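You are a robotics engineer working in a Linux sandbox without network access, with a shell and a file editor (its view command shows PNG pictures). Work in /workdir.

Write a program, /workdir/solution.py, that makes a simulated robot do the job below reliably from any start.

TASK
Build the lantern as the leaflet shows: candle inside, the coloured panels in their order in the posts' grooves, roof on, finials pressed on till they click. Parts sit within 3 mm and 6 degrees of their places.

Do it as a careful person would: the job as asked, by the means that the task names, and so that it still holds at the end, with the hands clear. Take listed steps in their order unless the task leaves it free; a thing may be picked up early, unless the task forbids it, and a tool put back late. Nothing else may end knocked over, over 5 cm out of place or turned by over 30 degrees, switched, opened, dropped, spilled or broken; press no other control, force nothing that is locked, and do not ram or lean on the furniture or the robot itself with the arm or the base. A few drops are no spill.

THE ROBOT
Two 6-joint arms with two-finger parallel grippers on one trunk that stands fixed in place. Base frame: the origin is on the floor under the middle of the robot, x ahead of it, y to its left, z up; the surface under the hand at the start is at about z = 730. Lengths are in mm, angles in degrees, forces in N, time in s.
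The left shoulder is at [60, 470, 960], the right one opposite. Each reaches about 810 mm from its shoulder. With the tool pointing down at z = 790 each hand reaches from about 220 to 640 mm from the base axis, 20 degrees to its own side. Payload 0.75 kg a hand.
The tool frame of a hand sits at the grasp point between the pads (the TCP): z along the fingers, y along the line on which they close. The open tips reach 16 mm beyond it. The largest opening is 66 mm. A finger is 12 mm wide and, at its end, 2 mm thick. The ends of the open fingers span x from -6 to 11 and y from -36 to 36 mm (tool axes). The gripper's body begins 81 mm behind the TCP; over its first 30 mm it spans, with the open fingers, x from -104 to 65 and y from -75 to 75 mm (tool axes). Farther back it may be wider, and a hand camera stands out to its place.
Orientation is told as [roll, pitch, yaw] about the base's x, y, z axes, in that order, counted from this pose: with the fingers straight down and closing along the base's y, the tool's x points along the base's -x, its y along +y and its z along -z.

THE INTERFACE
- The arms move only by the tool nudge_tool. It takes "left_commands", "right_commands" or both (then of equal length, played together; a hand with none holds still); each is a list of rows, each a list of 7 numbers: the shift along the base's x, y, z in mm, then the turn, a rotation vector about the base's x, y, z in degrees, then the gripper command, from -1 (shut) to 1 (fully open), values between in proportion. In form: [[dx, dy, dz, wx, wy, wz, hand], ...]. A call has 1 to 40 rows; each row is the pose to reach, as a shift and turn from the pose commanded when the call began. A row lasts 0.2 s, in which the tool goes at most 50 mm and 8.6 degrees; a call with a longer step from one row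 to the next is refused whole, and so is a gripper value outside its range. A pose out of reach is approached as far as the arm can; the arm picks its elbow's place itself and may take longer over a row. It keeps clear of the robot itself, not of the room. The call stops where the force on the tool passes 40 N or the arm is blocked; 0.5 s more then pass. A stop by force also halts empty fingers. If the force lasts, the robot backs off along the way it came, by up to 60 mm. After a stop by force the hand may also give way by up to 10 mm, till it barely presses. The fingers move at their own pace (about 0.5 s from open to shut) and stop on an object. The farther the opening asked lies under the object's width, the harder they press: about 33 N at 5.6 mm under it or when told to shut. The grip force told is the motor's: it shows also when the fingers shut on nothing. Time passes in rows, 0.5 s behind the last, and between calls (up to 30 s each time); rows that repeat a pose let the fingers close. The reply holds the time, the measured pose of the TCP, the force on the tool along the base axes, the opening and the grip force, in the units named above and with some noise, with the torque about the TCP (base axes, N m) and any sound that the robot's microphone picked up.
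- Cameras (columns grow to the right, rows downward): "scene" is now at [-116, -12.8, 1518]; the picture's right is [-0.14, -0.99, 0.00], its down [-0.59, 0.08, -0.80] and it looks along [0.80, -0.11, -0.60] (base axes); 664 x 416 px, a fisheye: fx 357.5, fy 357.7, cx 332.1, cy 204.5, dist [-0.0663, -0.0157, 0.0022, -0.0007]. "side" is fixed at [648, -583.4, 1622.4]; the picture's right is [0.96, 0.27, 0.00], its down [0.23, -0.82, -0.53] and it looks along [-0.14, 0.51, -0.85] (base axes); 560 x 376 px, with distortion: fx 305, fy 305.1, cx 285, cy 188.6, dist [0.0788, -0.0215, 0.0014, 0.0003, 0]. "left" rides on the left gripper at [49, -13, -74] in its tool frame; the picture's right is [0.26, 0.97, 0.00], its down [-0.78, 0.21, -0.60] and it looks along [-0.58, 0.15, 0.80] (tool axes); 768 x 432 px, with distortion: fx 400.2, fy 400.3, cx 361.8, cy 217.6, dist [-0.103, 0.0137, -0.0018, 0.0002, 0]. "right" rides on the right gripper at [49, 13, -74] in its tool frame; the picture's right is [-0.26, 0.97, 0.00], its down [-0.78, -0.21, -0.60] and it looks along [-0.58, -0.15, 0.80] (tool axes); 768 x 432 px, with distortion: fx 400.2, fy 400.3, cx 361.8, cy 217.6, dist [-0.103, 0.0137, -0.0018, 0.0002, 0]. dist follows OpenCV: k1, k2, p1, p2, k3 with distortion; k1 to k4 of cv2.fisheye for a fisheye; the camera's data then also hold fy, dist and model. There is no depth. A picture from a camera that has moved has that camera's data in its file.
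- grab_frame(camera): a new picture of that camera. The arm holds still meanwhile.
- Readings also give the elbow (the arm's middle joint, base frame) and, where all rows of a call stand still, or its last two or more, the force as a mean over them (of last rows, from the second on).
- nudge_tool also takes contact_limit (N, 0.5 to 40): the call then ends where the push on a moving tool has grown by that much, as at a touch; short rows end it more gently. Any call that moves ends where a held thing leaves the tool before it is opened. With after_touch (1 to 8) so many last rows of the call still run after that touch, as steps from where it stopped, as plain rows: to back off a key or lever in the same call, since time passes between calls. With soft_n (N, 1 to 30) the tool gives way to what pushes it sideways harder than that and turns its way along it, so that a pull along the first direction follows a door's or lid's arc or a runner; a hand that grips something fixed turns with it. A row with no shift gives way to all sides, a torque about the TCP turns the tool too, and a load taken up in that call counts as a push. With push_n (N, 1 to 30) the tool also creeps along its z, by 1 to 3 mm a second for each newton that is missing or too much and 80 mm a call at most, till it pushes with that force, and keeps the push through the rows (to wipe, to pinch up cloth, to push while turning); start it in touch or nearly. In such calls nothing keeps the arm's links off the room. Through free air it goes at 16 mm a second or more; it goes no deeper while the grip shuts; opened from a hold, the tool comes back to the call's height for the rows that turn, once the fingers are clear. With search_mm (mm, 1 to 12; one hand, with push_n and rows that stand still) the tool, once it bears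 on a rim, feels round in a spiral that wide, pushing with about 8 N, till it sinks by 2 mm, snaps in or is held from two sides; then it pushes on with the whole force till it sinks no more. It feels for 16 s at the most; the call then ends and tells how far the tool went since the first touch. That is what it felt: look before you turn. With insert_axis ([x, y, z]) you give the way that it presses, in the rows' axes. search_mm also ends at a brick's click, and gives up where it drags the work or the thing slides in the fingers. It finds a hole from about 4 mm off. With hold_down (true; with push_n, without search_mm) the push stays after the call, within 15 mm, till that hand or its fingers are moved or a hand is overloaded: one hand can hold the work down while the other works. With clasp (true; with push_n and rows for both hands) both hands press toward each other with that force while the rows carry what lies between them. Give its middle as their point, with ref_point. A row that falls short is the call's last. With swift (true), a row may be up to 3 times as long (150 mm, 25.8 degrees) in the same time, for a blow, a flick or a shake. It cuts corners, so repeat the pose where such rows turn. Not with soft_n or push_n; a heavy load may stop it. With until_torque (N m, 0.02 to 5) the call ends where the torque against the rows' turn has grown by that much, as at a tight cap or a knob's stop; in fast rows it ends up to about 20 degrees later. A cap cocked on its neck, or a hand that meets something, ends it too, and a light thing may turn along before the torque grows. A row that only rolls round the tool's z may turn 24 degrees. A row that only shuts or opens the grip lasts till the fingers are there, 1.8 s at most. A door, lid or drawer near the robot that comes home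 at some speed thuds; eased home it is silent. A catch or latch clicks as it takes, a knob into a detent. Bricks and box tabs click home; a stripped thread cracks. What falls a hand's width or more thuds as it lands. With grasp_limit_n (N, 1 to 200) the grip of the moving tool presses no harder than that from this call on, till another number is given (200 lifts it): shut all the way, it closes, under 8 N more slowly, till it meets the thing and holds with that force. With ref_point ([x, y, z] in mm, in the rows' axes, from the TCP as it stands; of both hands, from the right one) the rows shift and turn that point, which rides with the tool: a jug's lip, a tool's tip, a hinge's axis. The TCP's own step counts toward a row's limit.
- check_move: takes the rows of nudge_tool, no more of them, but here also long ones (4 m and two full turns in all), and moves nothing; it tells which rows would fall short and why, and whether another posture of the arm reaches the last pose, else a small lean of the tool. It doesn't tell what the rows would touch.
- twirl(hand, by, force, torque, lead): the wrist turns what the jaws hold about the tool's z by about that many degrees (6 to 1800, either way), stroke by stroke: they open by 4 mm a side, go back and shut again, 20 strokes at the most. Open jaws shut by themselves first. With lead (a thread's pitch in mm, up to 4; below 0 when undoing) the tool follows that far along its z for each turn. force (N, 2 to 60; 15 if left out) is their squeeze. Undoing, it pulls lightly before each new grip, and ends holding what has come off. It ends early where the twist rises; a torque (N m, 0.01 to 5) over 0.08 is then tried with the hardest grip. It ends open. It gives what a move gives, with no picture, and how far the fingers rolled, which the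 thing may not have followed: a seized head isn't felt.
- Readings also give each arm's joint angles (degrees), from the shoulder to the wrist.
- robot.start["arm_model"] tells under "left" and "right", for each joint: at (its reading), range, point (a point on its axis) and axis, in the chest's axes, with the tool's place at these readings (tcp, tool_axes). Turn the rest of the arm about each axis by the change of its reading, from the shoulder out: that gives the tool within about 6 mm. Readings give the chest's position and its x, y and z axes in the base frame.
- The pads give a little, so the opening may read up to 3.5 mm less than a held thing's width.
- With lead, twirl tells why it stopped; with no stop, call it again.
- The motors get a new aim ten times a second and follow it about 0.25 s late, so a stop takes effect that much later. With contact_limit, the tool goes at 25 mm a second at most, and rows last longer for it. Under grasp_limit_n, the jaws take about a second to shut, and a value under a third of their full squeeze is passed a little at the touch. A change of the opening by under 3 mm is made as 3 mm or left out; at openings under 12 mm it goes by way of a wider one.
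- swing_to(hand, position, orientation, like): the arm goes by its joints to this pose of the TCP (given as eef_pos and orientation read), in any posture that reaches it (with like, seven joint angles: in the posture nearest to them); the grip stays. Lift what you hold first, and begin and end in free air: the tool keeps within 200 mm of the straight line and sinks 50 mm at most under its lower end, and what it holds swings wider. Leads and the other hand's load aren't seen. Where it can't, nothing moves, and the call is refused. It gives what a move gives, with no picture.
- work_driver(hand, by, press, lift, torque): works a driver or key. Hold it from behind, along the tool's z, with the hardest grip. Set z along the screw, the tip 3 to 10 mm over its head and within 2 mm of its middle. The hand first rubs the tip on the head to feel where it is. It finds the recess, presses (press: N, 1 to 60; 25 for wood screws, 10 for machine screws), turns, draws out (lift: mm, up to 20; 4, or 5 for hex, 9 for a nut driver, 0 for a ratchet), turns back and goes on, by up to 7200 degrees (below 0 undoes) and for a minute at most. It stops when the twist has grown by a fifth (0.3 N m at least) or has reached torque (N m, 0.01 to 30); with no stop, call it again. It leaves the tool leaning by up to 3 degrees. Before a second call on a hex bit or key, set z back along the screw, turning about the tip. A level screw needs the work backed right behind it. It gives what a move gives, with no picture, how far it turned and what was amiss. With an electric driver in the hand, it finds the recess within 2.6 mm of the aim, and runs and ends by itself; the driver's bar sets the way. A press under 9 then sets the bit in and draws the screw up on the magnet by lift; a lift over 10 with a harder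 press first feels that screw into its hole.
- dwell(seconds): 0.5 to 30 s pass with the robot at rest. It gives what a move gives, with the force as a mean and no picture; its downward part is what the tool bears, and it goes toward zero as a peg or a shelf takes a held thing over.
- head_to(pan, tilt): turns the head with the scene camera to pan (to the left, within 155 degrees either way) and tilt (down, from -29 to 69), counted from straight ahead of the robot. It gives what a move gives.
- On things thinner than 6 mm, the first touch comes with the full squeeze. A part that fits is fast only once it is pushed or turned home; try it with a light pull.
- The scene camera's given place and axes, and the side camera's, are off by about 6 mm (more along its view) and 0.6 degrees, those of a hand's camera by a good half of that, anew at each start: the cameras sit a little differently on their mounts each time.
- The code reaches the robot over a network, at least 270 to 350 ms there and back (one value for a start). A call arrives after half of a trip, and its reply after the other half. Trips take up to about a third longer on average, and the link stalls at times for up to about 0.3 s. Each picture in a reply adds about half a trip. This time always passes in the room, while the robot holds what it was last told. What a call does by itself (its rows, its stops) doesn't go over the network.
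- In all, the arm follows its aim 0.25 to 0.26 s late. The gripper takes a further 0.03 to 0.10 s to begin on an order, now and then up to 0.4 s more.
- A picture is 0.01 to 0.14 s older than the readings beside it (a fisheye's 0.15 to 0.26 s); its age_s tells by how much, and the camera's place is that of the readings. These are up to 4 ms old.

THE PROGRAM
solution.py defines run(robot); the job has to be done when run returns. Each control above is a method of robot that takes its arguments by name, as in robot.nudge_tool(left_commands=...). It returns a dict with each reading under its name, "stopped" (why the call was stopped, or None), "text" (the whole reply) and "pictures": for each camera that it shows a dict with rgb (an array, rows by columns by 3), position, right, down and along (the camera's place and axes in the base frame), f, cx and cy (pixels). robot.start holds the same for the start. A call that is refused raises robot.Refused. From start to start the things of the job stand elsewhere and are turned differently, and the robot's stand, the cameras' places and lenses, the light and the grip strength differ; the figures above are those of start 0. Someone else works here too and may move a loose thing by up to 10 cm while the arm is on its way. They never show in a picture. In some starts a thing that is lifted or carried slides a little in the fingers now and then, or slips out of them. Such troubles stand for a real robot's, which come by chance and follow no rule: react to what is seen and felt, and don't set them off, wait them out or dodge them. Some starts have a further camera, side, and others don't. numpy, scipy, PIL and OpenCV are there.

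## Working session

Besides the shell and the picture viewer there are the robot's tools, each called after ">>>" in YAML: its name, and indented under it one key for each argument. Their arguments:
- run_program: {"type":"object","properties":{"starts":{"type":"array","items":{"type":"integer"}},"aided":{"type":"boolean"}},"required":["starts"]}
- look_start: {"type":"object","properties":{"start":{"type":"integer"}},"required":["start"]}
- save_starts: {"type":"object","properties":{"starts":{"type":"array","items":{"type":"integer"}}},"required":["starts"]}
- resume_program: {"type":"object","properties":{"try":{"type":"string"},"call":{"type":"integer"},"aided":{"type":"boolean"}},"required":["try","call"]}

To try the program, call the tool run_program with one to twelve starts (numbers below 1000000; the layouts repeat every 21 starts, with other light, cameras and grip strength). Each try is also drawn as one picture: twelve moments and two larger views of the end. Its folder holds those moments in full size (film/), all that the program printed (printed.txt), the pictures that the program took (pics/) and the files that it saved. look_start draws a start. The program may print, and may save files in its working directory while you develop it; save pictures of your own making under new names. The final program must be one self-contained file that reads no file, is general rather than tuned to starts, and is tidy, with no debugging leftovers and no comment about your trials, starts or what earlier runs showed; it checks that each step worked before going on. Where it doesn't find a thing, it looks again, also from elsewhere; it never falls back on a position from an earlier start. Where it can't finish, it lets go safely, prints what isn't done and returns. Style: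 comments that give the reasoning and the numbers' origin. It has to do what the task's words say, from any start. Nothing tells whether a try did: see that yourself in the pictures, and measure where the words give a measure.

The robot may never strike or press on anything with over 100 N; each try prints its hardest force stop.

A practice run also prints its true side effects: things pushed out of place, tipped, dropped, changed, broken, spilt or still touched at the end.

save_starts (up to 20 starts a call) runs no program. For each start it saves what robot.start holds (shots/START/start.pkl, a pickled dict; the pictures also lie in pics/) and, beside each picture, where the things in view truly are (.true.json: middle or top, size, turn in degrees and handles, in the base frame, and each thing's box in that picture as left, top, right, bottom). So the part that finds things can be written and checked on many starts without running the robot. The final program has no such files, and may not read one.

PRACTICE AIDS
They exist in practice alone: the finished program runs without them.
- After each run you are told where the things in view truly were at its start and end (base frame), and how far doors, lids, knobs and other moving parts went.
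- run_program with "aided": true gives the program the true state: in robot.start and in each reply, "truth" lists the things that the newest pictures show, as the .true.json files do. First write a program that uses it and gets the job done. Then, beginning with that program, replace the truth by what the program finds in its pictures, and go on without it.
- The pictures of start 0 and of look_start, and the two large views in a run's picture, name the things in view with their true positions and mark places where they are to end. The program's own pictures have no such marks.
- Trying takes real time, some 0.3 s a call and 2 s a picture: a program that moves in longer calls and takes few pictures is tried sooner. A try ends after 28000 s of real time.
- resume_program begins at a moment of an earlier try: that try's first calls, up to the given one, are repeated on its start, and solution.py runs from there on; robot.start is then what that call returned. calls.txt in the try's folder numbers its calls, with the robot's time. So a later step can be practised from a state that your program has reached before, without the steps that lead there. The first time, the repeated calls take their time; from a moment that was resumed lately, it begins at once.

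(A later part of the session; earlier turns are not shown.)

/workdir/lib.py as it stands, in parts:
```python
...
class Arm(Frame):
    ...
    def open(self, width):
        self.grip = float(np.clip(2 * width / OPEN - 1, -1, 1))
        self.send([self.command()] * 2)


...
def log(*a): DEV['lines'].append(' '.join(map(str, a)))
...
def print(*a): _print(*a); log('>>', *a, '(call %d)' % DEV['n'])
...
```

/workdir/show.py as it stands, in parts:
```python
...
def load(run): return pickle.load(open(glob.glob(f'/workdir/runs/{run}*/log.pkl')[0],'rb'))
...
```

```bash
cd /workdir && cat src/p2_shapes.py src/p7_search.py
```

```text
# ---------------------------------------------------------------------------
# Shapes. Sizes come from fitting these models to close pictures of the parts.
# ---------------------------------------------------------------------------

WOOD, BRASS, WHITE, RED, GREEN, BLUE, PLAIN = range(7)


def between(a, b, step):
    """Evenly spaced values or points from a to b, half a step off both ends."""
    a, b = np.asarray(a, float), np.asarray(b, float)
    n = max(1, round(norm(b - a) / step))
    return a + np.multiply.outer((np.arange(n) + 0.5) / n, b - a)


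def circle(n):
    a = np.arange(n) * 2 * np.pi / n
    return np.c_[np.cos(a), np.sin(a), np.zeros(n)]


def square(half, x=0, y=0):
    return [(x - half, y - half), (x + half, y - half), (x + half, y + half), (x - half, y + half)]


class Shape:
    """Edges to fit, and painted convex lumps that hide and collide, with points on their skin.

    step is the points' spacing; paint is the one by which the thing is best told in a picture."""

    def __init__(self, step, paint=WOOD):
        self.step, self.paint = step, paint
        self.edges, self.cones, self.bends, self.solids, self.lumps = [], [], [], [], []
        self.skin, self.corners = np.zeros((0, 3)), np.zeros((0, 3))

    def line(self, a, b):
        points = between(a, b, self.step)
        self.edges.append((points, np.tile(unit(np.subtract(b, a)), (len(points), 1))))
        return self

    def loop(self, outline, z):
        for a, b in zip(outline, outline[1:] + outline[:1]):
            self.line((*a, z), (*b, z))
        return self

    def prism(self, outline, z0, z1):
        for corner in outline:
            self.line((*corner, z0), (*corner, z1))
        return self.loop(outline, z0).loop(outline, z1)

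    def ring(self, r, z, x=0, y=0):
        for arc in np.split(circle(4 * max(3, round(1.5 * r / self.step))), 4):
            self.edges.append((r * arc + (x, y, z), np.cross((0, 0, 1), arc)))
        return self

    def solid(self, corners, paint):
        self.solids.append(np.unique(ConvexHull(corners).equations.round(5), axis=0))
        self.lumps.append((corners, paint))
        self.corners = np.vstack([self.corners, corners])
        return self

    def coat(self, points):
        self.skin = np.vstack([self.skin, points])

    def box(self, xs, ys, zs, paint):
        spans = xs, ys, zs
        for k in range(3):
            rows = [span if j == k else between(*span, 4 * self.step) for j, span in enumerate(spans)]
            self.coat(list(itertools.product(*rows)))
        return self.solid(list(itertools.product(*spans)), paint)

    def lathe(self, profile, paint, rings=()):
        """A body of revolution from (radius, height) pairs; those numbered in rings are sharp."""
        for (r0, z0), (r1, z1) in zip(profile, profile[1:]):
            for r, z in between((r0, z0), (r1, z1), 2.5 * self.step):
                self.coat(r * circle(max(4, round(2.5 * r / self.step))) + (0, 0, z))
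            if z1 != z0:
                self.cones.append((r0, z0, r1, z1))
                self.solid(np.vstack([r0 * circle(20) + (0, 0, z0), r1 * circle(20) + (0, 0, z1)]), paint)
        for k, (r, z) in enumerate(profile):
            if k in rings:
                self.ring(r, z)
            elif 0 < k < len(profile) - 1:
                self.bends.append((r, z, circle(max(12, round(6 * r / self.step))), np.diff(profile[k - 1:k + 2], axis=0)))
        return self

    def outline(self, eye):
        """Points on the edges and on the round bodies' contours as seen from eye,
        with their directions and the number of the edge that each belongs to."""
        edges = list(self.edges)
        for r0, z0, r1, z1 in self.cones:
            cos = (r0 + (r1 - r0) * (eye[2] - z0) / (z1 - z0)) / (norm(eye[:2]) + 1e-9)
            for side in (1, -1) if abs(cos) < 1 else ():
                a = heading(eye) * DEG + side * np.arccos(cos)
                ends = [np.array([r * np.cos(a), r * np.sin(a), z]) for r, z in ((r0, z0), (r1, z1))]
                points = between(*ends, self.step)
                edges.append((points, np.tile(unit(ends[1] - ends[0]), (len(points), 1))))
        for r, z, round_, slopes in self.bends:
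            # The contour runs along a bend where one of its two sides faces the eye and the other doesn't.
            below, above = (dz * (round_ @ eye - r) - dr * (eye[2] - z) for dr, dz in slopes)
            edges += [(r * arc + (0, 0, z), np.cross((0, 0, 1), arc)) for arc in np.array_split(round_[below * above < 0], 2)]
        points, directions = zip(*edges)
        return np.vstack(points), np.vstack(directions), np.repeat(np.arange(len(edges)), [len(p) for p in points])

    def hides(self, eye, points):
        """Whether the line from each point to the eye passes through a solid."""
        out, rays = np.zeros(len(points), bool), eye - points
        for planes in self.solids:
            if (planes[:, :3] @ eye + planes[:, 3]).max() < 0:
                continue   # the camera's own housing
            slope = rays @ planes[:, :3].T
            # The solids are shrunk a little, so that they don't hide their own edges.
            t = -(points @ planes[:, :3].T + planes[:, 3] + 0.15) / np.where(slope == 0, 1e-9, slope)
            out |= np.where(slope < 0, t, 0).max(1, initial=0) < np.where(slope >= 0, t, 1).min(1, initial=1)
        return out

    def distance(self, points, far=60):
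        """How far the nearest of the points lies outside the solids (a lower bound, far at most)."""
        near = points[((points > self.corners.min(0) - far) & (points < self.corners.max(0) + far)).all(1)]
        return min((near @ s[:, :3].T + s[:, 3]).max(1).min(initial=far) for s in self.solids)

    def add(self, other, T):
        """Take in the sharp edges and the lumps of another shape at T."""
        self.edges += [(apply(T, points), directions @ T[:3, :3].T) for points, directions in other.edges]
        for corners, paint in other.lumps:
            self.solid(apply(T, corners), paint)

    def middle(self):
        return (self.corners.min(0) + self.corners.max(0)) / 2

    def cloud(self):
        return np.vstack([self.skin, self.corners[::2]] + [points[::3] for points, _ in self.edges])


BASE_TOP = 22         # the base's upper face above its underside
PITCH = 50            # sockets, pins and the roof's holes lie this far from the middle, both ways
HOLDER_TOP = 30.7
TENON = 13            # a post's tenon; the post's frame sits at its shoulder
POST_TOP = 114.2      # the shoulder to the face that bears the roof
PIN_TOP = 133.6
PANEL_HALF, PANEL_TOP = 45, 113
ROOF_PLATE = 8


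def base_shape():
    shape = Shape(3).prism(square(73.8), 0.9, 7.9).prism(square(66.85), 7.9, BASE_TOP).ring(14, BASE_TOP)
    shape.box((-73.8, 73.8), (-73.8, 73.8), (0.9, 7.9), WOOD).box((-66.85, 66.85), (-66.85, 66.85), (7.9, BASE_TOP), WOOD)
    shape.step = 2
    for x, y in square(PITCH):
        shape.loop(square(5.6, x, y), BASE_TOP)
    return shape


def holder_shape():
    shape = Shape(2, BRASS).lathe([(11.7, 0), (13, 4), (13, 17.6)], BRASS, [0])
    return shape.lathe([(24, 17.6), (24, HOLDER_TOP), (0, HOLDER_TOP)], BRASS, [0, 1]).ring(21.3, HOLDER_TOP)


def candle_shape():
    """Only its top shows white; its side takes on the colour of what it stands on."""
    shape = Shape(2, WHITE).lathe([(19, 0), (19, 18), (6, 18)], PLAIN, [0, 1])
    shape.solid(np.vstack([18 * circle(20) + (0, 0, z) for z in (17, 18)]), WHITE)
    return shape.lathe([(2.4, 18), (4.5, 24.4), (0.7, 36)], BRASS)


def post_shape():
    """Its two grooves face +x and +y."""
    g, d = 3, 4
    shape = Shape(2.5).prism([(-9, -9), (9, -9), (9, -g), (d, -g), (d, g), (9, g), (9, 9),
                              (g, 9), (g, d), (-g, d), (-g, 9), (-9, 9)], 0, POST_TOP)
    for xs, ys in ((-9, d), (-9, d)), ((-9, 9), (-9, -g)), ((-9, -g), (-9, 9)), ((g, 9), (g, 9)):
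        shape.box(xs, ys, (0, POST_TOP), WOOD)
    shape.step = 1.5
    shape.prism(square(4.9), -TENON, 0).box((-4.9, 4.9), (-4.9, 4.9), (-TENON, 0), WOOD)
    shape.step = 1
    return shape.lathe([(3, POST_TOP), (3, PIN_TOP - 4), (1.4, PIN_TOP)], BRASS, [0, 2])


def panel_shape(paint):
    """Its width runs along x."""
    w, frame = PANEL_HALF, 11
    shape = Shape(2.5, paint).prism([(-w, -2), (w, -2), (w, 2), (-w, 2)], 0, PANEL_TOP)
    for xs, zs, colour in (((-w, frame - w), (0, PANEL_TOP), WOOD), ((w - frame, w), (0, PANEL_TOP), WOOD),
                           ((-w, w), (PANEL_TOP - frame, PANEL_TOP), WOOD), ((-w, w), (0, frame), WOOD),
                           ((frame - w, w - frame), (frame, PANEL_TOP - frame), paint)):
        shape.box(xs, (-2, 2), zs, colour)
    for y in -2, 2:
        pane = [(frame - w, y, frame), (w - frame, y, frame), (w - frame, y, PANEL_TOP - frame), (frame - w, y, PANEL_TOP - frame)]
        for a, b in zip(pane, pane[1:] + pane[:1]):
            shape.line(a, b)
    return shape


def roof_shape():
    shape = Shape(3, BRASS).prism(square(69), 0, ROOF_PLATE).box((-69, 69), (-69, 69), (0, ROOF_PLATE), WOOD)
    shape.lathe([(33.7, ROOF_PLATE), (36.7, 17), (27.5, 31), (18, 40), (7.2, 45), (7.2, 48)], BRASS, [0])
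    shape.step = 1.5
    for x, y in square(PITCH):
        shape.ring(4, ROOF_PLATE, x, y).ring(4, 0, x, y)
    return shape.lathe([(11, 48), (11, 59.5), (0, 59.5)], BRASS, [0, 1])


def finial_shape():
    return Shape(1.3, BRASS).lathe([(7.8, 0), (7.8, 10), (9, 16), (7, 20.3), (2.3, 25.4), (1, 31)], BRASS, [0])


def finger_edges(opening):
    """The edges of both fingers that their own camera sees, in the tool's frame."""
    shape = Shape(1.2)
    for s in 1, -1:
        y = s * (opening / 2 + 0.4)
        shape.line((7.5, y, 17), (-2.5, y, 17)).line((-2.5, y, 17), (-14.7, y + s * 3.25, -19))
        shape.line((7.5, y + s * 2.5, 17), (12.2, y + s * 11.3, -5))
    return shape


@functools.cache
def hand_shape(opening):
    """Fingers, gripper and wrist in the tool's frame, traced from the other hand's pictures."""
    shape = Shape(3)
    # Each finger's wedge, knuckle and root, as cross-sections: x, y outward from the pad, z.
    pieces = ([((-3.5, 8.5), (-0.2, 3.8), 18), ((-30, 23), (5, 31), -50)],
              [((12, 21), (6, 36), -36), ((8, 31), (7, 42), -44), ((8, 31), (7, 42), -58)],
              [((-30, 24), (5, 42), -50), ((-24, 24), (5, 42), -81)])
    for s, sections in itertools.product((1, -1), pieces):
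        corners = [(x, s * (opening / 2 + y), z) for xs, ys, z in sections for x in xs for y in ys]
        shape.solid(corners, PLAIN).coat(corners)
    shape.box((-32, 32), (-75, 75), (-128, -81), PLAIN).box((-42, 42), (-42, 42), (-225, -128), PLAIN)
    return shape.box((-107, -32), (-24, 24), (-145, -92), PLAIN).box((34, 66), (-26, 26), (-100, -62), PLAIN)


# ---------------------------------------------------------------------------
# Finding parts of which nothing is known
# ---------------------------------------------------------------------------

# How each kind stands when it is sought: the height of its frame above the table (a tray's floor is
# 6 mm up), the turns to try, and how far off these it may be. Those that others could pass for come first.
STANCES = {ROOF: (4, range(-45, 45, 15), (4, 4, 3, 1, 1, 6)),
           BASE: (0, range(-45, 45, 15), (4, 4, 0.5, 0.3, 0.3, 6)),
           PANEL: (4, range(0, 180, 15), (4, 4, 3, 2, 0.5, 6)),
           POST: (TENON + 7, (0, 45), (4, 4, 4, 0.7, 0.7, 15)),
           HOLDER: (4, [0], (4, 4, 3, 4, 4, 0.1)),
           CANDLE: (4, [0], (4, 4, 3, 4, 4, 0.1)),
           FINIAL: (4, [0], (4, 4, 3, 1, 1, 0.1))}


def ramp(x, low, high):
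    return np.clip((x - low) / (high - low), 0, 1)


def paint_maps(colours):
    """How much each pixel looks like each paint, from -1 to 1.

    The colours are told against the table's, which cancels the light's and the camera's cast.
    The ramps lie in the gaps between the paints' colours as measured that way."""
    light, red, yellow = np.moveaxis(colours, 2, 0)
    maps = {BRASS: ramp(yellow - red, 0.06, 0.2) * ramp(red, -0.1, 0.05),
            WOOD: ramp(red - 0.8 * yellow, 0.03, 0.13) * ramp(-red, -1.3, -1) * ramp(red, 0.05, 0.15),
            WHITE: ramp(-red - yellow, 0.09, 0.18) * ramp(light, -0.6, -0.2),
            RED: ramp(red, 0.8, 1.1),
            GREEN: ramp(-red, 0.1, 0.3) * ramp(yellow, 0.1, 0.3),
            BLUE: ramp(-yellow, 0.35, 0.5),
            PLAIN: np.full_like(light, 0.5)}
    return 2 * np.array([maps[paint] for paint in sorted(maps)]) - 1


class Search:
    """Looks for parts in one picture, among the pixels that no known thing accounts for."""

    def __init__(self, rig, view):
        self.rig, self.view, self.eye = rig, view, inv(view.camera.world())
        inside, uv = self.pixels(rig.spots + (0, 0, TABLE))
        colours = view.logs[uv[:, 1].astype(int), uv[:, 0].astype(int)]
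        table = np.median(colours[colours[:, 0] > np.percentile(colours[:, 0], 80) - 0.5], 0)
        self.paints = paint_maps(view.logs - table)
        for shape, frame in rig.bodies():
            self.explain(shape, frame)
        if view.camera is rig.head and not rig.surveyed:
            # The table is the convex patch of its colour; doors and walls beyond it look like parts.
            bare = cv2.erode((np.abs(view.logs - table) < (0.35, 0.09, 0.09)).all(2).astype(np.uint8), np.ones((5, 5)))
            edge = ConvexHull(rig.spots[inside][view.sample(bare[None], 0, uv) > 0, :2]).equations
            rig.spots, rig.surveyed = rig.spots[(rig.spots[:, :2] @ edge[:, :2].T + edge[:, 2]).max(1) < 10], True

    def pixels(self, points):
        """Which of these points the picture holds, and their pixels."""
        X = apply(self.eye, points)
        uv = self.view.pixels(X)
        inside = (X[:, 2] > 50) & (uv > 0).all(1) & (uv < self.view.size - 1).all(1)
        return inside, uv[inside]

    def render(self, shape, T):
        """A picture of the shape at T that holds 1 + its paint, and 0 beside it."""
        picture = np.zeros(self.paints.shape[1:], np.uint8)
        lumps = [(apply(self.eye @ T, corners), paint) for corners, paint in shape.lumps]
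        for X, paint in sorted(lumps, key=lambda lump: -norm(lump[0].mean(0))):
            if X[:, 2].min() > 5:
                rim = cv2.convexHull(np.rint(16 * self.view.pixels(X)).astype(np.int32))
                cv2.fillConvexPoly(picture, rim, 1 + paint, shift=4)
        return picture

    def explain(self, shape, frame):
        """A known thing's pixels count neither for nor against another part."""
        self.paints[:, self.render(shape, frame.world()) > 0] = 0

    def rate(self, shape, T, moves=np.zeros((1, 2))):
        """How well the shape at T, moved by some pixels, has its paints inside it,
        and its most telling paint not round that paint's patch (1 at best)."""
        picture = self.render(shape, T)
        patch = (picture == 1 + shape.paint).astype(np.uint8)
        if patch.sum() < 10:
            return np.full(len(moves), -1.0)
        near, far = (cv2.dilate(patch, np.ones((size, size))) for size in (3, 9))

        def sample(mask, paint=None):
            uv = cv2.findNonZero(mask)[:, 0]
            uv = uv[thinned(len(uv), 100)]
            return self.view.sample(self.paints, picture[uv[:, 1], uv[:, 0]] - 1 if paint is None else paint, uv + moves[:, None])

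        def agreement(values):
            return values.sum(1) / (np.abs(values).sum(1) + 0.1 * values.shape[1])

        halo = sample(far - near, shape.paint)
        spill = np.maximum(halo, 0).sum(1) / (np.abs(halo).sum(1) + 1)
        return 0.7 * agreement(sample(patch)) + 0.3 * agreement(sample(picture)) - 1.5 * spill

    def candidates(self, shape, poses):
        """The best few of these poses, each tried wherever the shape's paint is near."""
        gaps = cv2.distanceTransform((cv2.blur(self.paints[shape.paint], (3, 3)) < 0.5).astype(np.uint8), cv2.DIST_L2, 3)
        radius, rated = np.ptp(shape.corners, axis=0).max() / 2, []
        for T in poses:
            middles = self.rig.spots + apply(T, shape.middle())
            inside, uv = self.pixels(middles)
            scale = self.view.focal[0] / norm(apply(self.eye, middles[inside]), axis=1)
            likely = self.view.sample(gaps[None], 0, uv) < 0.7 * radius * scale
            spots, uv = self.rig.spots[inside][likely], uv[likely]
            tiles = (uv // 48) @ (1, 100)   # within a tile, the part looks much the same
            for tile in set(tiles):
                here, pixels = spots[tiles == tile], uv[tiles == tile]
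                k = np.argmin(norm(pixels - pixels.mean(0), axis=1))
                scores = self.rate(shape, shift(*here[k]) @ T, pixels - pixels[k])
                rated.append((scores.max(), shift(*here[scores.argmax()]) @ T))
        return [T for score, T in sorted(rated, key=lambda r: -r[0])[:5] if score > 0]

    def best(self, part):
        """The score of the likeliest place for the part, the shape sought, its pose at rest there, and as fitted."""
        shape, (height, yaws, doubts) = part.shape, STANCES[part.kind]
        if self.rig.borne(part):
            shape = Shape(3)
            for piece in [part] + self.rig.borne(part):
                shape.add(piece.shape, inv(part.world()) @ piece.world())
        self.rig.cover(self.view, part)
        options = [(-1, None, None, None)]
        for T in self.candidates(shape, [shift(z=TABLE + height) @ turn(z=yaw) for yaw in yaws]):
            fitted, _, found, _ = match(self.view, shape, self.eye @ T, np.diag(np.square(doubts)))
            options.append((self.rate(shape, inv(self.eye) @ fitted)[0] + min(found - 0.6, 0.2), shape, T, fitted))
        return max(options, key=lambda option: option[0])

    def place(self, parts):
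        """Place as many of the parts as can be seen, the clearest first, since it may hide another."""
        belief = self.rig.belief
        while parts := [part for part in parts if part.lost]:
            unlike = {part.name: part for part in parts}.values()
            score, shape, rest, fitted, part = max(((*self.best(p), p) for p in unlike), key=lambda b: b[0])
            if score < 0.45:   # parts in plain sight score 0.55 or more; look-alikes and leftovers less
                break
            doubts = STANCES[part.kind][2]
            part.put(None, rest, doubts)
            part.doubt((50, 50, 0, 0, 0, 0))   # where it stands is known from this picture alone
            expected, J, spread = belief.relative(self.view.camera, part)
            T, information, _ = fit(self.view, shape, fitted, expected, spread)
            belief.update(J, spread, untwist(inv(expected) @ T), information)
            part.doubt(doubts)   # from afar, the fit may have taken the wrong one of two close edges
            part.lost, part.guessed, self.eye = False, part.kind is POST, inv(self.view.camera.world())
            self.explain(shape, part)


def find(rig, parts):
    """Seek those of the parts that are lost: with the head's camera, and with the hands' all over the table."""
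    lost = [part for part in parts if part.lost]
    if not lost:
        return
    for arm in rig.arms:   # over everything, since a lost part may stand anywhere
        rig.travel(arm, raised(arm.world(), rest_pose(arm)[2, 3], arm.sign))
        rig.rest(arm)
    spots = itertools.product((330, 530), range(-450, 451, 180), [TABLE])
    vantages = [None] + sorted(spots, key=lambda spot: norm(spot - lost[0].at()))
    # A part that was sought before may have been mistaken, so each search begins elsewhere.
    first = max(lost[0].searches - 1, 0) % 3
    lost[0].searches += 1
    for spot in vantages[first:] + vantages[:first]:
        arm = rig.left if spot and spot[1] > 0 else rig.right
        rig.rest(*[other for other in rig.arms if other is not arm or not spot])
        if not spot:
            view = rig.overview()
        elif rig.borne(arm):
            continue
        else:
            rig.face(arm, spot, 340, 10, lambda yaw: abs(yaw + 30 * arm.sign) / 30)
            view = rig.picture(arm)
        search = Search(rig, view)
        for kind in STANCES:
            search.place([part for part in lost if part.kind is kind])
        if not any(part.lost for part in lost):
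            return


def stripe_misfit(view, shape, T):
    """How badly the two faces that a post at T would show agree with the picture's dark stripes.

    A groove is darker than its lands by 0.4 or more in log brightness, the grain by 0.1 at most."""
    lines, misfits = np.array([[(9.2, y, z) for z in between(10, POST_TOP, 3)] for y in (-6, 0, 6)]), []
    for face in SQUARE:
        points = apply(turn(z=face), lines)
        shown = np.all([view.shows(shape, T, line) for line in points], 0)
        if shown.sum() > 10 and abs(heading(inv(T @ turn(z=face))[:3, 3])) < 75:
            left, middle, right = view.sample(view.logs[None, ..., 0], 0, view.pixels(apply(T, points[:, shown])))
            darkness = np.minimum(np.median([left - middle, right - middle], 1), 0.4)
            misfits.append(np.abs(darkness - 0.4 * (face < 180)).max())
    return sum(misfits) + 0.3 * (2 - len(misfits))   # opposite faces differ, so two neighbouring ones tell all


def read_grooves(rig, post):
    """Find a post's turn from close by. Its grain is as strong as its corners, so all turns are tried in small steps."""
    arm = rig.left if post.at()[1] > 0 else rig.right
    rig.rest(rig.other(arm))
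    post.doubt((1, 1, 2, 0, 0, 0))
    rig.belief.fade(post.slots[5:], 0, [4])
    for wish in 50, 70, -45, 20:
        rig.face(arm, [post.at(z=30), post.at(z=POST_TOP)], 220, 25, lambda yaw: abs(yaw + wish * arm.sign) / 20, [post])
        view, trials = rig.picture(arm), []
        rig.cover(view, post)
        for angle in range(0, 360, 10):
            expected, _, spread = rig.belief.relative(view.camera, post)
            T, _, found, surprise = match(view, post.shape, expected, spread)
            score = found - stripe_misfit(view, post.shape, T) - 0.003 * surprise ** 2
            trials.append((score, angle + untwist(inv(expected) @ T)[5]))
            post.spin(10)
        score, angle = max(trials)
        if score > 0.55 and all(s < score - 0.08 for s, a in trials if np.cos((a - angle) * DEG) < np.cos(7 * DEG)):
            post.spin(angle)
            if rig.see(view, post):
                post.guessed = False
                return
    raise Missing(post)
```

```bash
cd /workdir && cat det_test.py ed.py; sed -n 772,935p runs/030_start118/dev.txt | grep -v 'pic .* post\|steer' | cut -c1-120 | tail -45
```

```text
from lib import *
from builtins import print
from show import load, rgb
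import glob,os,tl,sys
def case(run,i):
    L=load(run) if isinstance(run,str) else run; p=L['pics'][i]; rig=thaw(p['state']); v=View(dict(p['meta'],rgb=rgb(p)))
    v.camera=dict(scene=rig.head,left=rig.left.camera,right=rig.right.camera)[p['cam'][0]]
    for q in rig.parts:
        if 'known' in vars(q): q.lost=not vars(q).pop('known'); q.searches=0
        if q.kind is PANEL: q.shape=panel_shape(dict(r=RED,g=GREEN,b=BLUE,y=BRASS)[q.name[0]])
    rig.spots=SPOTS; rig.surveyed=True
    DEV['truth']=p['truth'] or []; DEV['lines'].clear()
    return rig,v
def sub(f,a,b):
    f=f if '/' in f or f=='dev.py' else 'src/'+[g for g in __import__('os').listdir('src') if g.startswith(f)][0]
    s=open(f).read(); assert s.count(a)==1,(f,a,s.count(a)); open(f,'w').write(s.replace(a,b))
def cut(f,a,b,new):
    f='src/'+[g for g in __import__('os').listdir('src') if g.startswith(f)][0]
    s=open(f).read(); assert s.count(a)==1,(f,a); i=s.index(a); j=s.index(b,i+1) if b else len(s); open(f,'w').write(s[:i]+new+s[j:])
   look off [-0.1  1.4 81.   0.  -0.2 -0.3] h 81.1 a 1.6 F [1.4 0.8 3. ] call 777
   pic 164 base: not in view
   pic 164 red panel: True found 0.82 surprise 0.4 n 184 move [-0.1  0.4 -0.3  0.1 -0.   0.1] 
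   look off [-1.   1.2 54.8  0.1 -0.1 -0.4] h 54.9 a 1.6 F [-0.7  2.8  3.5] call 781
   pic 165 base: not in view
   pic 165 red panel: True found 0.86 surprise 0.9 n 133 move [ 1.4 -0.7 -0.4 -0.5 -0.6 -0.2] 
   look off [-1.1  3.9 28.5  0.3 -0.1 -1.4] h 28.6 a 4.4 F [-1.5  1.3  3.1] call 785
   pic 166 base: not in view
   pic 166 red panel: True found 0.90 surprise 1.6 n 71 move [ 1.1  1.5 -0.9  0.9  0.3  0.7] 
   look off [-4.3  3.   1.2 -0.5  0.4 -0.9] h 1.4 a 5.6 F [-0.3  1.1  2.1] call 791
   pic 167 base: not in view
   pic 167 red panel: False found 0.16 surprise 2.4 n 97 move [ 0.3 -0.5  1.3  0.4  3.4  0.1] 
   pic 168 red panel: False found 0.38 surprise 2.7 n 277 move [-2.7  0.7  1.3 -5.8  1.8  1.8] 
>> Trouble: the red panel is not where it was (call 800)
== call 800 t 1488: take red panel
  SEARCH pic 169 red panel lost [0.22]
  SEARCH pic 170 red panel lost [-0.15]
  SEARCH pic 171 red panel lost [-0.16]
  SEARCH pic 172 red panel [ 223. -150.  736.] err [-14. -34.  11.] yaw 62 true -59.0 tilt 61 [0.67]
  plan red panel [ 223. -150.  736.] -> [271. -92. 753.] right lean 5 pads [  0.   0. 105.] yaws 62 118 0.0s
   pic 173 red panel: False found 0.29 surprise 5.3 n 219 move [-24.  -20.   -2.9   3.1   1.4  -7.1] 
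>> Trouble: the red panel is not where it was (call 815)
== call 815 t 1522: take red panel
  SEARCH pic 174 red panel lost [0.25]
  SEARCH pic 175 red panel lost [0.04]
  SEARCH pic 176 red panel lost [0.04]
  SEARCH pic 177 red panel [ 222. -150.  736.] err [-15. -35.  12.] yaw 62 true -59.0 tilt 61 [0.59]
  plan red panel [ 222. -150.  736.] -> [271. -92. 753.] right lean 5 pads [  0.   0. 105.] yaws 62 118 0.0s
   pic 178 red panel: False found 0.31 surprise 4.7 n 250 move [105.7 -48.    8.2   4.7  -0.4   2.6] 
>> Trouble: the red panel is not where it was (call 830)
== call 830 t 1556: take red panel
  SEARCH pic 179 red panel lost [-0.23]
  SEARCH pic 180 red panel lost [-0.6]
  SEARCH pic 181 red panel [ 225. -145.  736.] err [-12. -30.  12.] yaw 62 true -59.0 tilt 61 [0.67]
  plan red panel [ 225. -145.  736.] -> [271. -92. 753.] right lean 5 pads [  0.   0. 105.] yaws 62 118 0.0s
   pic 182 red panel: False found 0.29 surprise 4.7 n 280 move [ 98.4 -47.9   8.4   1.7  -0.5   4.5] 
>> Trouble: the red panel is not where it was (call 843)
== call 843 t 1587: take red panel
  SEARCH pic 183 red panel lost [-1.0]
  SEARCH pic 184 red panel [ 223. -151.  736.] err [-14. -35.  12.] yaw 62 true -59.0 tilt 61 [0.61]
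  plan red panel [ 223. -151.  736.] -> [271. -92. 753.] right lean 5 pads [  0.   0. 105.] yaws 62 118 0.0s
   pic 185 red panel: False found 0.28 surprise 2.5 n 271 move [ 83.7 -34.8   1.3  -0.2   0.1  -4.6] 
>> Trouble: the red panel is not where it was (call 854)
== call 854 t 1611: take red panel
>> Not done: a red panel is not in place; a roof is not in place; a finial is not in place; a finial is not in place; a 
```

```bash
cd /workdir && for k in holder candle roof; do echo $k; grep -h "RESULT $k" runs/029*/dev.txt runs/030*/dev.txt | sed 's/.*\[//; s/\]//' | tr '\n' '|'; echo; done; cat > q2.py <<'E'
import sys,pickle,glob,numpy as np,os
np.set_printoptions(suppress=True,linewidth=200,precision=1)
for f in sorted(sum((glob.glob(f'runs/{p}*/log.pkl') for p in sys.argv[1:]),[])):
    L=pickle.load(open(f,'rb')); rows=[]
    m=[k['n'] for k in L['marks'] if 'post' in k['text']][0]
    for c in L['calls']:
        T={t['name'].split()[-1]:t for t in c['r'].get('truth') or []}
        if c['n']>m and all(k in T for k in('base','holder','candle')):
            b,h,k=(np.array(T[n]['centre'][:2]) for n in('base','holder','candle')); rows.append([*(h-b),*(k-h),*(k-b)])
    rows=np.array(rows); print(f[5:17],len(rows),rows[:10].mean(0),rows[-len(rows)//3:].mean(0))
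E
python3 q2.py 029 030; grep -n 'Trouble\|SEARCH.*base' runs/030_start123/dev.txt | head; python3 - <<'E'
import pickle
L=pickle.load(open('/workdir/runs/030_start123/log.pkl','rb'))
print([t for t in L['calls'][200]['r']['truth'] if 'candle' in t['name']])
E
```

```text
holder
1.2 1.  0.5| 0.7 -0.1  0.4|1.2 0.6 0.4|1.1 1.  0.6|1.  1.1 0.6|1.4 0.9 0.4|1.4 0.2 0.5|1.1 1.2 0.6|1.3 1.  0.6|0.1 0.3 0.8|0.6 1.  0.6|0.8 0.7 0.6|0.7 0.7 0.3|1.4 0.9 0.9|1.8 1.4 1.1|0.8 0.4 0.5|0.9 0.9 0.6|0.4 0.6 0.6|
candle
 1.1 -0.5  1. | 1.1 -1.   0.5| 1.5 -1.2  0.6| 0.4 -0.2  1. | 0.9 -0.4  0.8| 0.2 -0.1  0.9| 1.3 -1.   0.6| 1.8 -0.4  1. | 1.4 -0.7  0.6| 0.8 -1.1  1. | 0.3 -0.3  0.7| 1.3 -0.6  0.7| 0.9 -0.5  0.7| 0.8 -1.1  0.7| 1.2 -0.5  0.4| 0.7 -1.4  0.9| 0.6 -0.4  0.8| 1.2 -1.3  0.6|
roof
1.8 0.9 0.5|0.4 1.1 0.5|0.8 0.6 0.4|0.3 0.5 0.5|1.9 1.2 0.4|0.6 0.2 0.6|1.1 1.4 0.4|1.2 0.3 0.6|0.6 0.6 0.3|0.7 1.  0.4|0.8 0.7 0.3|0.8 0.5 0.5|1.3 0.8 0.2|1.1 0.9 0.2|0.7 0.8 0.4|1.  0.8 0.4|1.1 0.8 0.3|
029_start106 821 [ 0.  0.  1. -1.  1. -1.] [ 0.  0.  1. -1.  1. -1.]
029_start109 787 [ 0. -1.  0. -1.  0. -2.] [ 0. -1.  0. -1.  0. -2.]
029_start110 741 [ 1.  0.  0. -2.  1. -2.] [ 1. -1.  1. -1.  2. -2.]
029_start111 792 [0. 0. 0. 0. 0. 0.] [ 1.   0.  -0.7  0.   0.3  0. ]
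029_start112 829 [0. 0. 0. 1. 0. 1.] [0. 1. 0. 1. 0. 2.]
029_start113 757 [ 0. -1.  0.  0.  0. -1.] [ 1. -1.  0.  0.  1. -1.]
030_start114 877 [0. 1. 0. 0. 0. 1.] [-1.  0.  0.  0. -1.  0.]
030_start115 813 [ 1. -1.  1. -1.  2. -2.] [ 1. -1.  1. -1.  2. -2.]
030_start116 903 [ 1. -1.  1. -1.  2. -2.] [ 1.  0.  1. -1.  2. -1.]
030_start117 827 [ 0. -1.  0. -1.  0. -2.] [ 0.  -0.3  0.  -1.7  0.  -2. ]
030_start118 728 [0. 0. 0. 0. 0. 0.] [ -0.5  -0.6  -0.1 -23.1  -0.7 -23.6]
030_start119 797 [-1.  0. -1. -1. -2. -1.] [-0. -1. -2.  0. -2. -1.]
030_start120 1023 [ 0.  0.  0. -2.  0. -2.] [ 0.  0.  0. -1.  0. -1.]
030_start122 758 [ 1. -1.  0. -1.  1. -2.] [ 1. -1.  0. -1.  1. -2.]
030_start123 813 [ 1. -1.  0. -1.  1. -2.] [ 1. -1.  1. -2.  2. -3.]
030_start124 744 [ 0. -1.  0. -1.  0. -2.] [ 0. -1.  0. -1.  0. -2.]
030_start125 765 [ 1. -1. -1.  0.  0. -1.] [ 0. -1.  0.  1.  0. -0.]
030_start126 829 [-1.  0.  1. -1.  0. -1.] [-1.  -0.5  0.  -1.  -1.  -1.5]
3:  SEARCH pic 0 base [561. -94. 730.] err [-1. -3.  0.] yaw 14 true -76.0 tilt 0 [1.08]
23:>> Trouble: the base is not where it was (call 12)
25:  SEARCH pic 4 base [497. -98. 730.] err [2. 3. 0.] yaw -76 true -76.0 tilt 0 [1.08]
[{'name': 'candle holder', 'centre': [318.0, -17.0, 753.0], 'size': [48.0, 48.0, 31.0], 'yaw': 122.0, 'tilt': 0, 'foot_top_z': [738.0, 769.0]}, {'name': 'battery candle', 'centre': [318.0, -18.0, 779.0], 'size': [38.0, 38.0, 36.0], 'yaw': -70.0, 'tilt': 0, 'foot_top_z': [761.0, 797.0]}]
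```

```bash
cd /workdir && for s in 029_start110 030_start114 030_start115 030_start124 030_start126; do echo $s; grep -m2 'SEARCH.*\(yellow\|blue\)' runs/$s/dev.txt | cut -c1-130; grep -B4 -A4 'panel is not where' runs/$s/dev.txt | cut -c1-140| grep -v '=='; done
```

```text
029_start110
  SEARCH pic 0 blue panel [ 534. -276.  734.] err [ 8.  7. -2.] yaw 93 true -90.0 tilt 2 [-1.0, 0.8]
  SEARCH pic 0 yellow panel [ 489. -277.  734.] err [ 7.  5. -2.] yaw 88 true -90.0 tilt 2 [0.84]
  RESULT green panel [ 1.1 -1.3  1.2]
  plan yellow panel [ 492. -287.  729.] -> [319. -66. 752.] right lean 0 pads [ 0.  0. 97.] yaws 90 0 0.0s
   pic 99 yellow panel: False found 0.74 surprise 6.0 n 375 move [ 4.6  3.8  6.9  0.1 -0.3 -0.2] 
>> Trouble: the yellow panel is not where it was (call 456)
  SEARCH pic 100 yellow panel [ 492. -287.  733.] err [11. -5. -3.] yaw 78 true -90.0 tilt 2 [0.86]
  plan yellow panel [ 492. -287.  733.] -> [319. -66. 752.] right lean 0 pads [ 0.  0. 97.] yaws 78 0 0.0s
   pic 101 yellow panel: True found 0.81 surprise 3.9 n 328 move [ 3.   8.   3.2 -0.4 -0.3 12. ] 
030_start114
  SEARCH pic 0 blue panel [ 494. -262.  734.] err [-22.  15.  -1.] yaw 90 true -90.0 tilt 2 [-1.0, 0.87]
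  SEARCH pic 0 yellow panel [ 450. -262.  734.] err [-22.  14.  -2.] yaw 91 true -90.0 tilt 2 [0.72]
   pic 99 yellow panel: True found 0.57 surprise 4.5 n 375 move [ 2.2 -5.8  2.2  0.3 -0.5  0.3] 
   pic 99 red panel: True found 0.93 surprise 4.2 n 262 move [-1.3  2.2 -1.5  0.2  0.3 -0.1] 
   pic 100 yellow panel: False found 0.14 surprise 4.5 n 216 move [-0.6  7.6  0.4 -0.3 -0.   0.1] 
  grip 25.8 0.0 call 467
>> Trouble: the yellow panel is not where it was (call 467)
  SEARCH pic 101 yellow panel [ 467. -275.  733.] err [-3.  2. -2.] yaw 87 true -90.0 tilt 2 [0.8]
  plan yellow panel [ 467. -275.  733.] -> [324. -72. 752.] right lean 0 pads [ 0.  0. 97.] yaws 87 -6 0.0s
   pic 102 yellow panel: True found 0.78 surprise 1.5 n 375 move [-1.2 -2.2  4.1 -1.  -0.4  3.1] 
030_start115
  SEARCH pic 0 blue panel [ 533. -270.  734.] err [-5.  9. -1.] yaw 85 true -93.0 tilt 2 [-1.0, 0.92]
  SEARCH pic 0 yellow panel [ 489. -268.  733.] err [-4.  8. -2.] yaw 81 true -93.0 tilt 2 [0.77]
   pic 84 green panel: True found 0.94 surprise 1.2 n 216 move [-1.5 -1.  -2.   1.9  0.3 -5.6] 
   pic 84 yellow panel: True found 0.79 surprise 1.7 n 375 move [ 0.6 -0.8  3.7 -2.2 -0.3  6.2] 
   pic 85 blue panel: False found 0.78 surprise 5.4 n 220 move [ 2.  -0.9 -2.3  1.3  1.1 -1.8] 
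  grip 25.8 0.0 call 356
>> Trouble: the blue panel is not where it was (call 356)
  SEARCH pic 86 blue panel lost [0.2]
  SEARCH pic 87 blue panel [ 540. -270.  734.] err [ 1.  8. -1.] yaw 87 true -93.0 tilt 2 [0.48]
  plan blue panel [ 540. -270.  734.] -> [324.  40. 752.] right lean 20 pads [ 0.  0. 97.] yaws 88 -1 0.1s
030_start124
  SEARCH pic 0 blue panel [ 513. -275.  734.] err [-1.  6. -2.] yaw 87 true -91.0 tilt 2 [-1.0, 0.78]
  SEARCH pic 0 yellow panel [ 468. -275.  733.] err [-1.  6. -2.] yaw 87 true -91.0 tilt 2 [0.79]
  RESULT green panel [ 1.7 -1.3  2.4]
  plan yellow panel [ 474. -288.  725.] -> [317. -62. 752.] right lean 0 pads [ 0.  0. 97.] yaws 89 0 0.0s
   pic 97 yellow panel: False found 0.49 surprise 5.0 n 365 move [ 2.6 -8.9  2.6 -0.6 -0.2 -0.1] 
>> Trouble: the yellow panel is not where it was (call 451)
  SEARCH pic 98 yellow panel [ 478. -289.  732.] err [ 8. -8. -3.] yaw 77 true -91.0 tilt 2 [0.88]
  plan yellow panel [ 478. -289.  732.] -> [317. -63. 752.] right lean 0 pads [ 0.  0. 97.] yaws 77 0 0.0s
   pic 99 yellow panel: True found 0.86 surprise 2.9 n 328 move [ 2.5 11.9  5.7 -0.9 -0.2 11.7] 
030_start126
  SEARCH pic 0 blue panel [ 511. -274.  733.] err [-5.  3. -2.] yaw 95 true -90.0 tilt 2 [-1.0, 0.72]
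  SEARCH pic 0 yellow panel [ 468. -276.  734.] err [-6.  1. -2.] yaw 90 true -90.0 tilt 2 [0.85]
  RESULT green panel [1.6 0.3 0.9]
  plan yellow panel [ 477. -290.  732.] -> [320. -67. 752.] right lean 0 pads [ 0.  0. 97.] yaws 97 -2 0.0s
   pic 109 yellow panel: False found 0.44 surprise 6.5 n 364 move [15.5 -2.4  2.3  0.3 -2.7 -0. ] 
>> Trouble: the yellow panel is not where it was (call 526)
  SEARCH pic 110 yellow panel [ 472. -280.  733.] err [ 2. -3. -3.] yaw 81 true -90.0 tilt 2 [0.9]
  plan yellow panel [ 472. -280.  733.] -> [320. -67. 752.] right lean 0 pads [ 0.  0. 97.] yaws 81 -2 0.0s
   pic 111 yellow panel: True found 0.86 surprise 1.9 n 328 move [ 1.8  4.5  3.2 -1.6 -0.2  8.4] 
```

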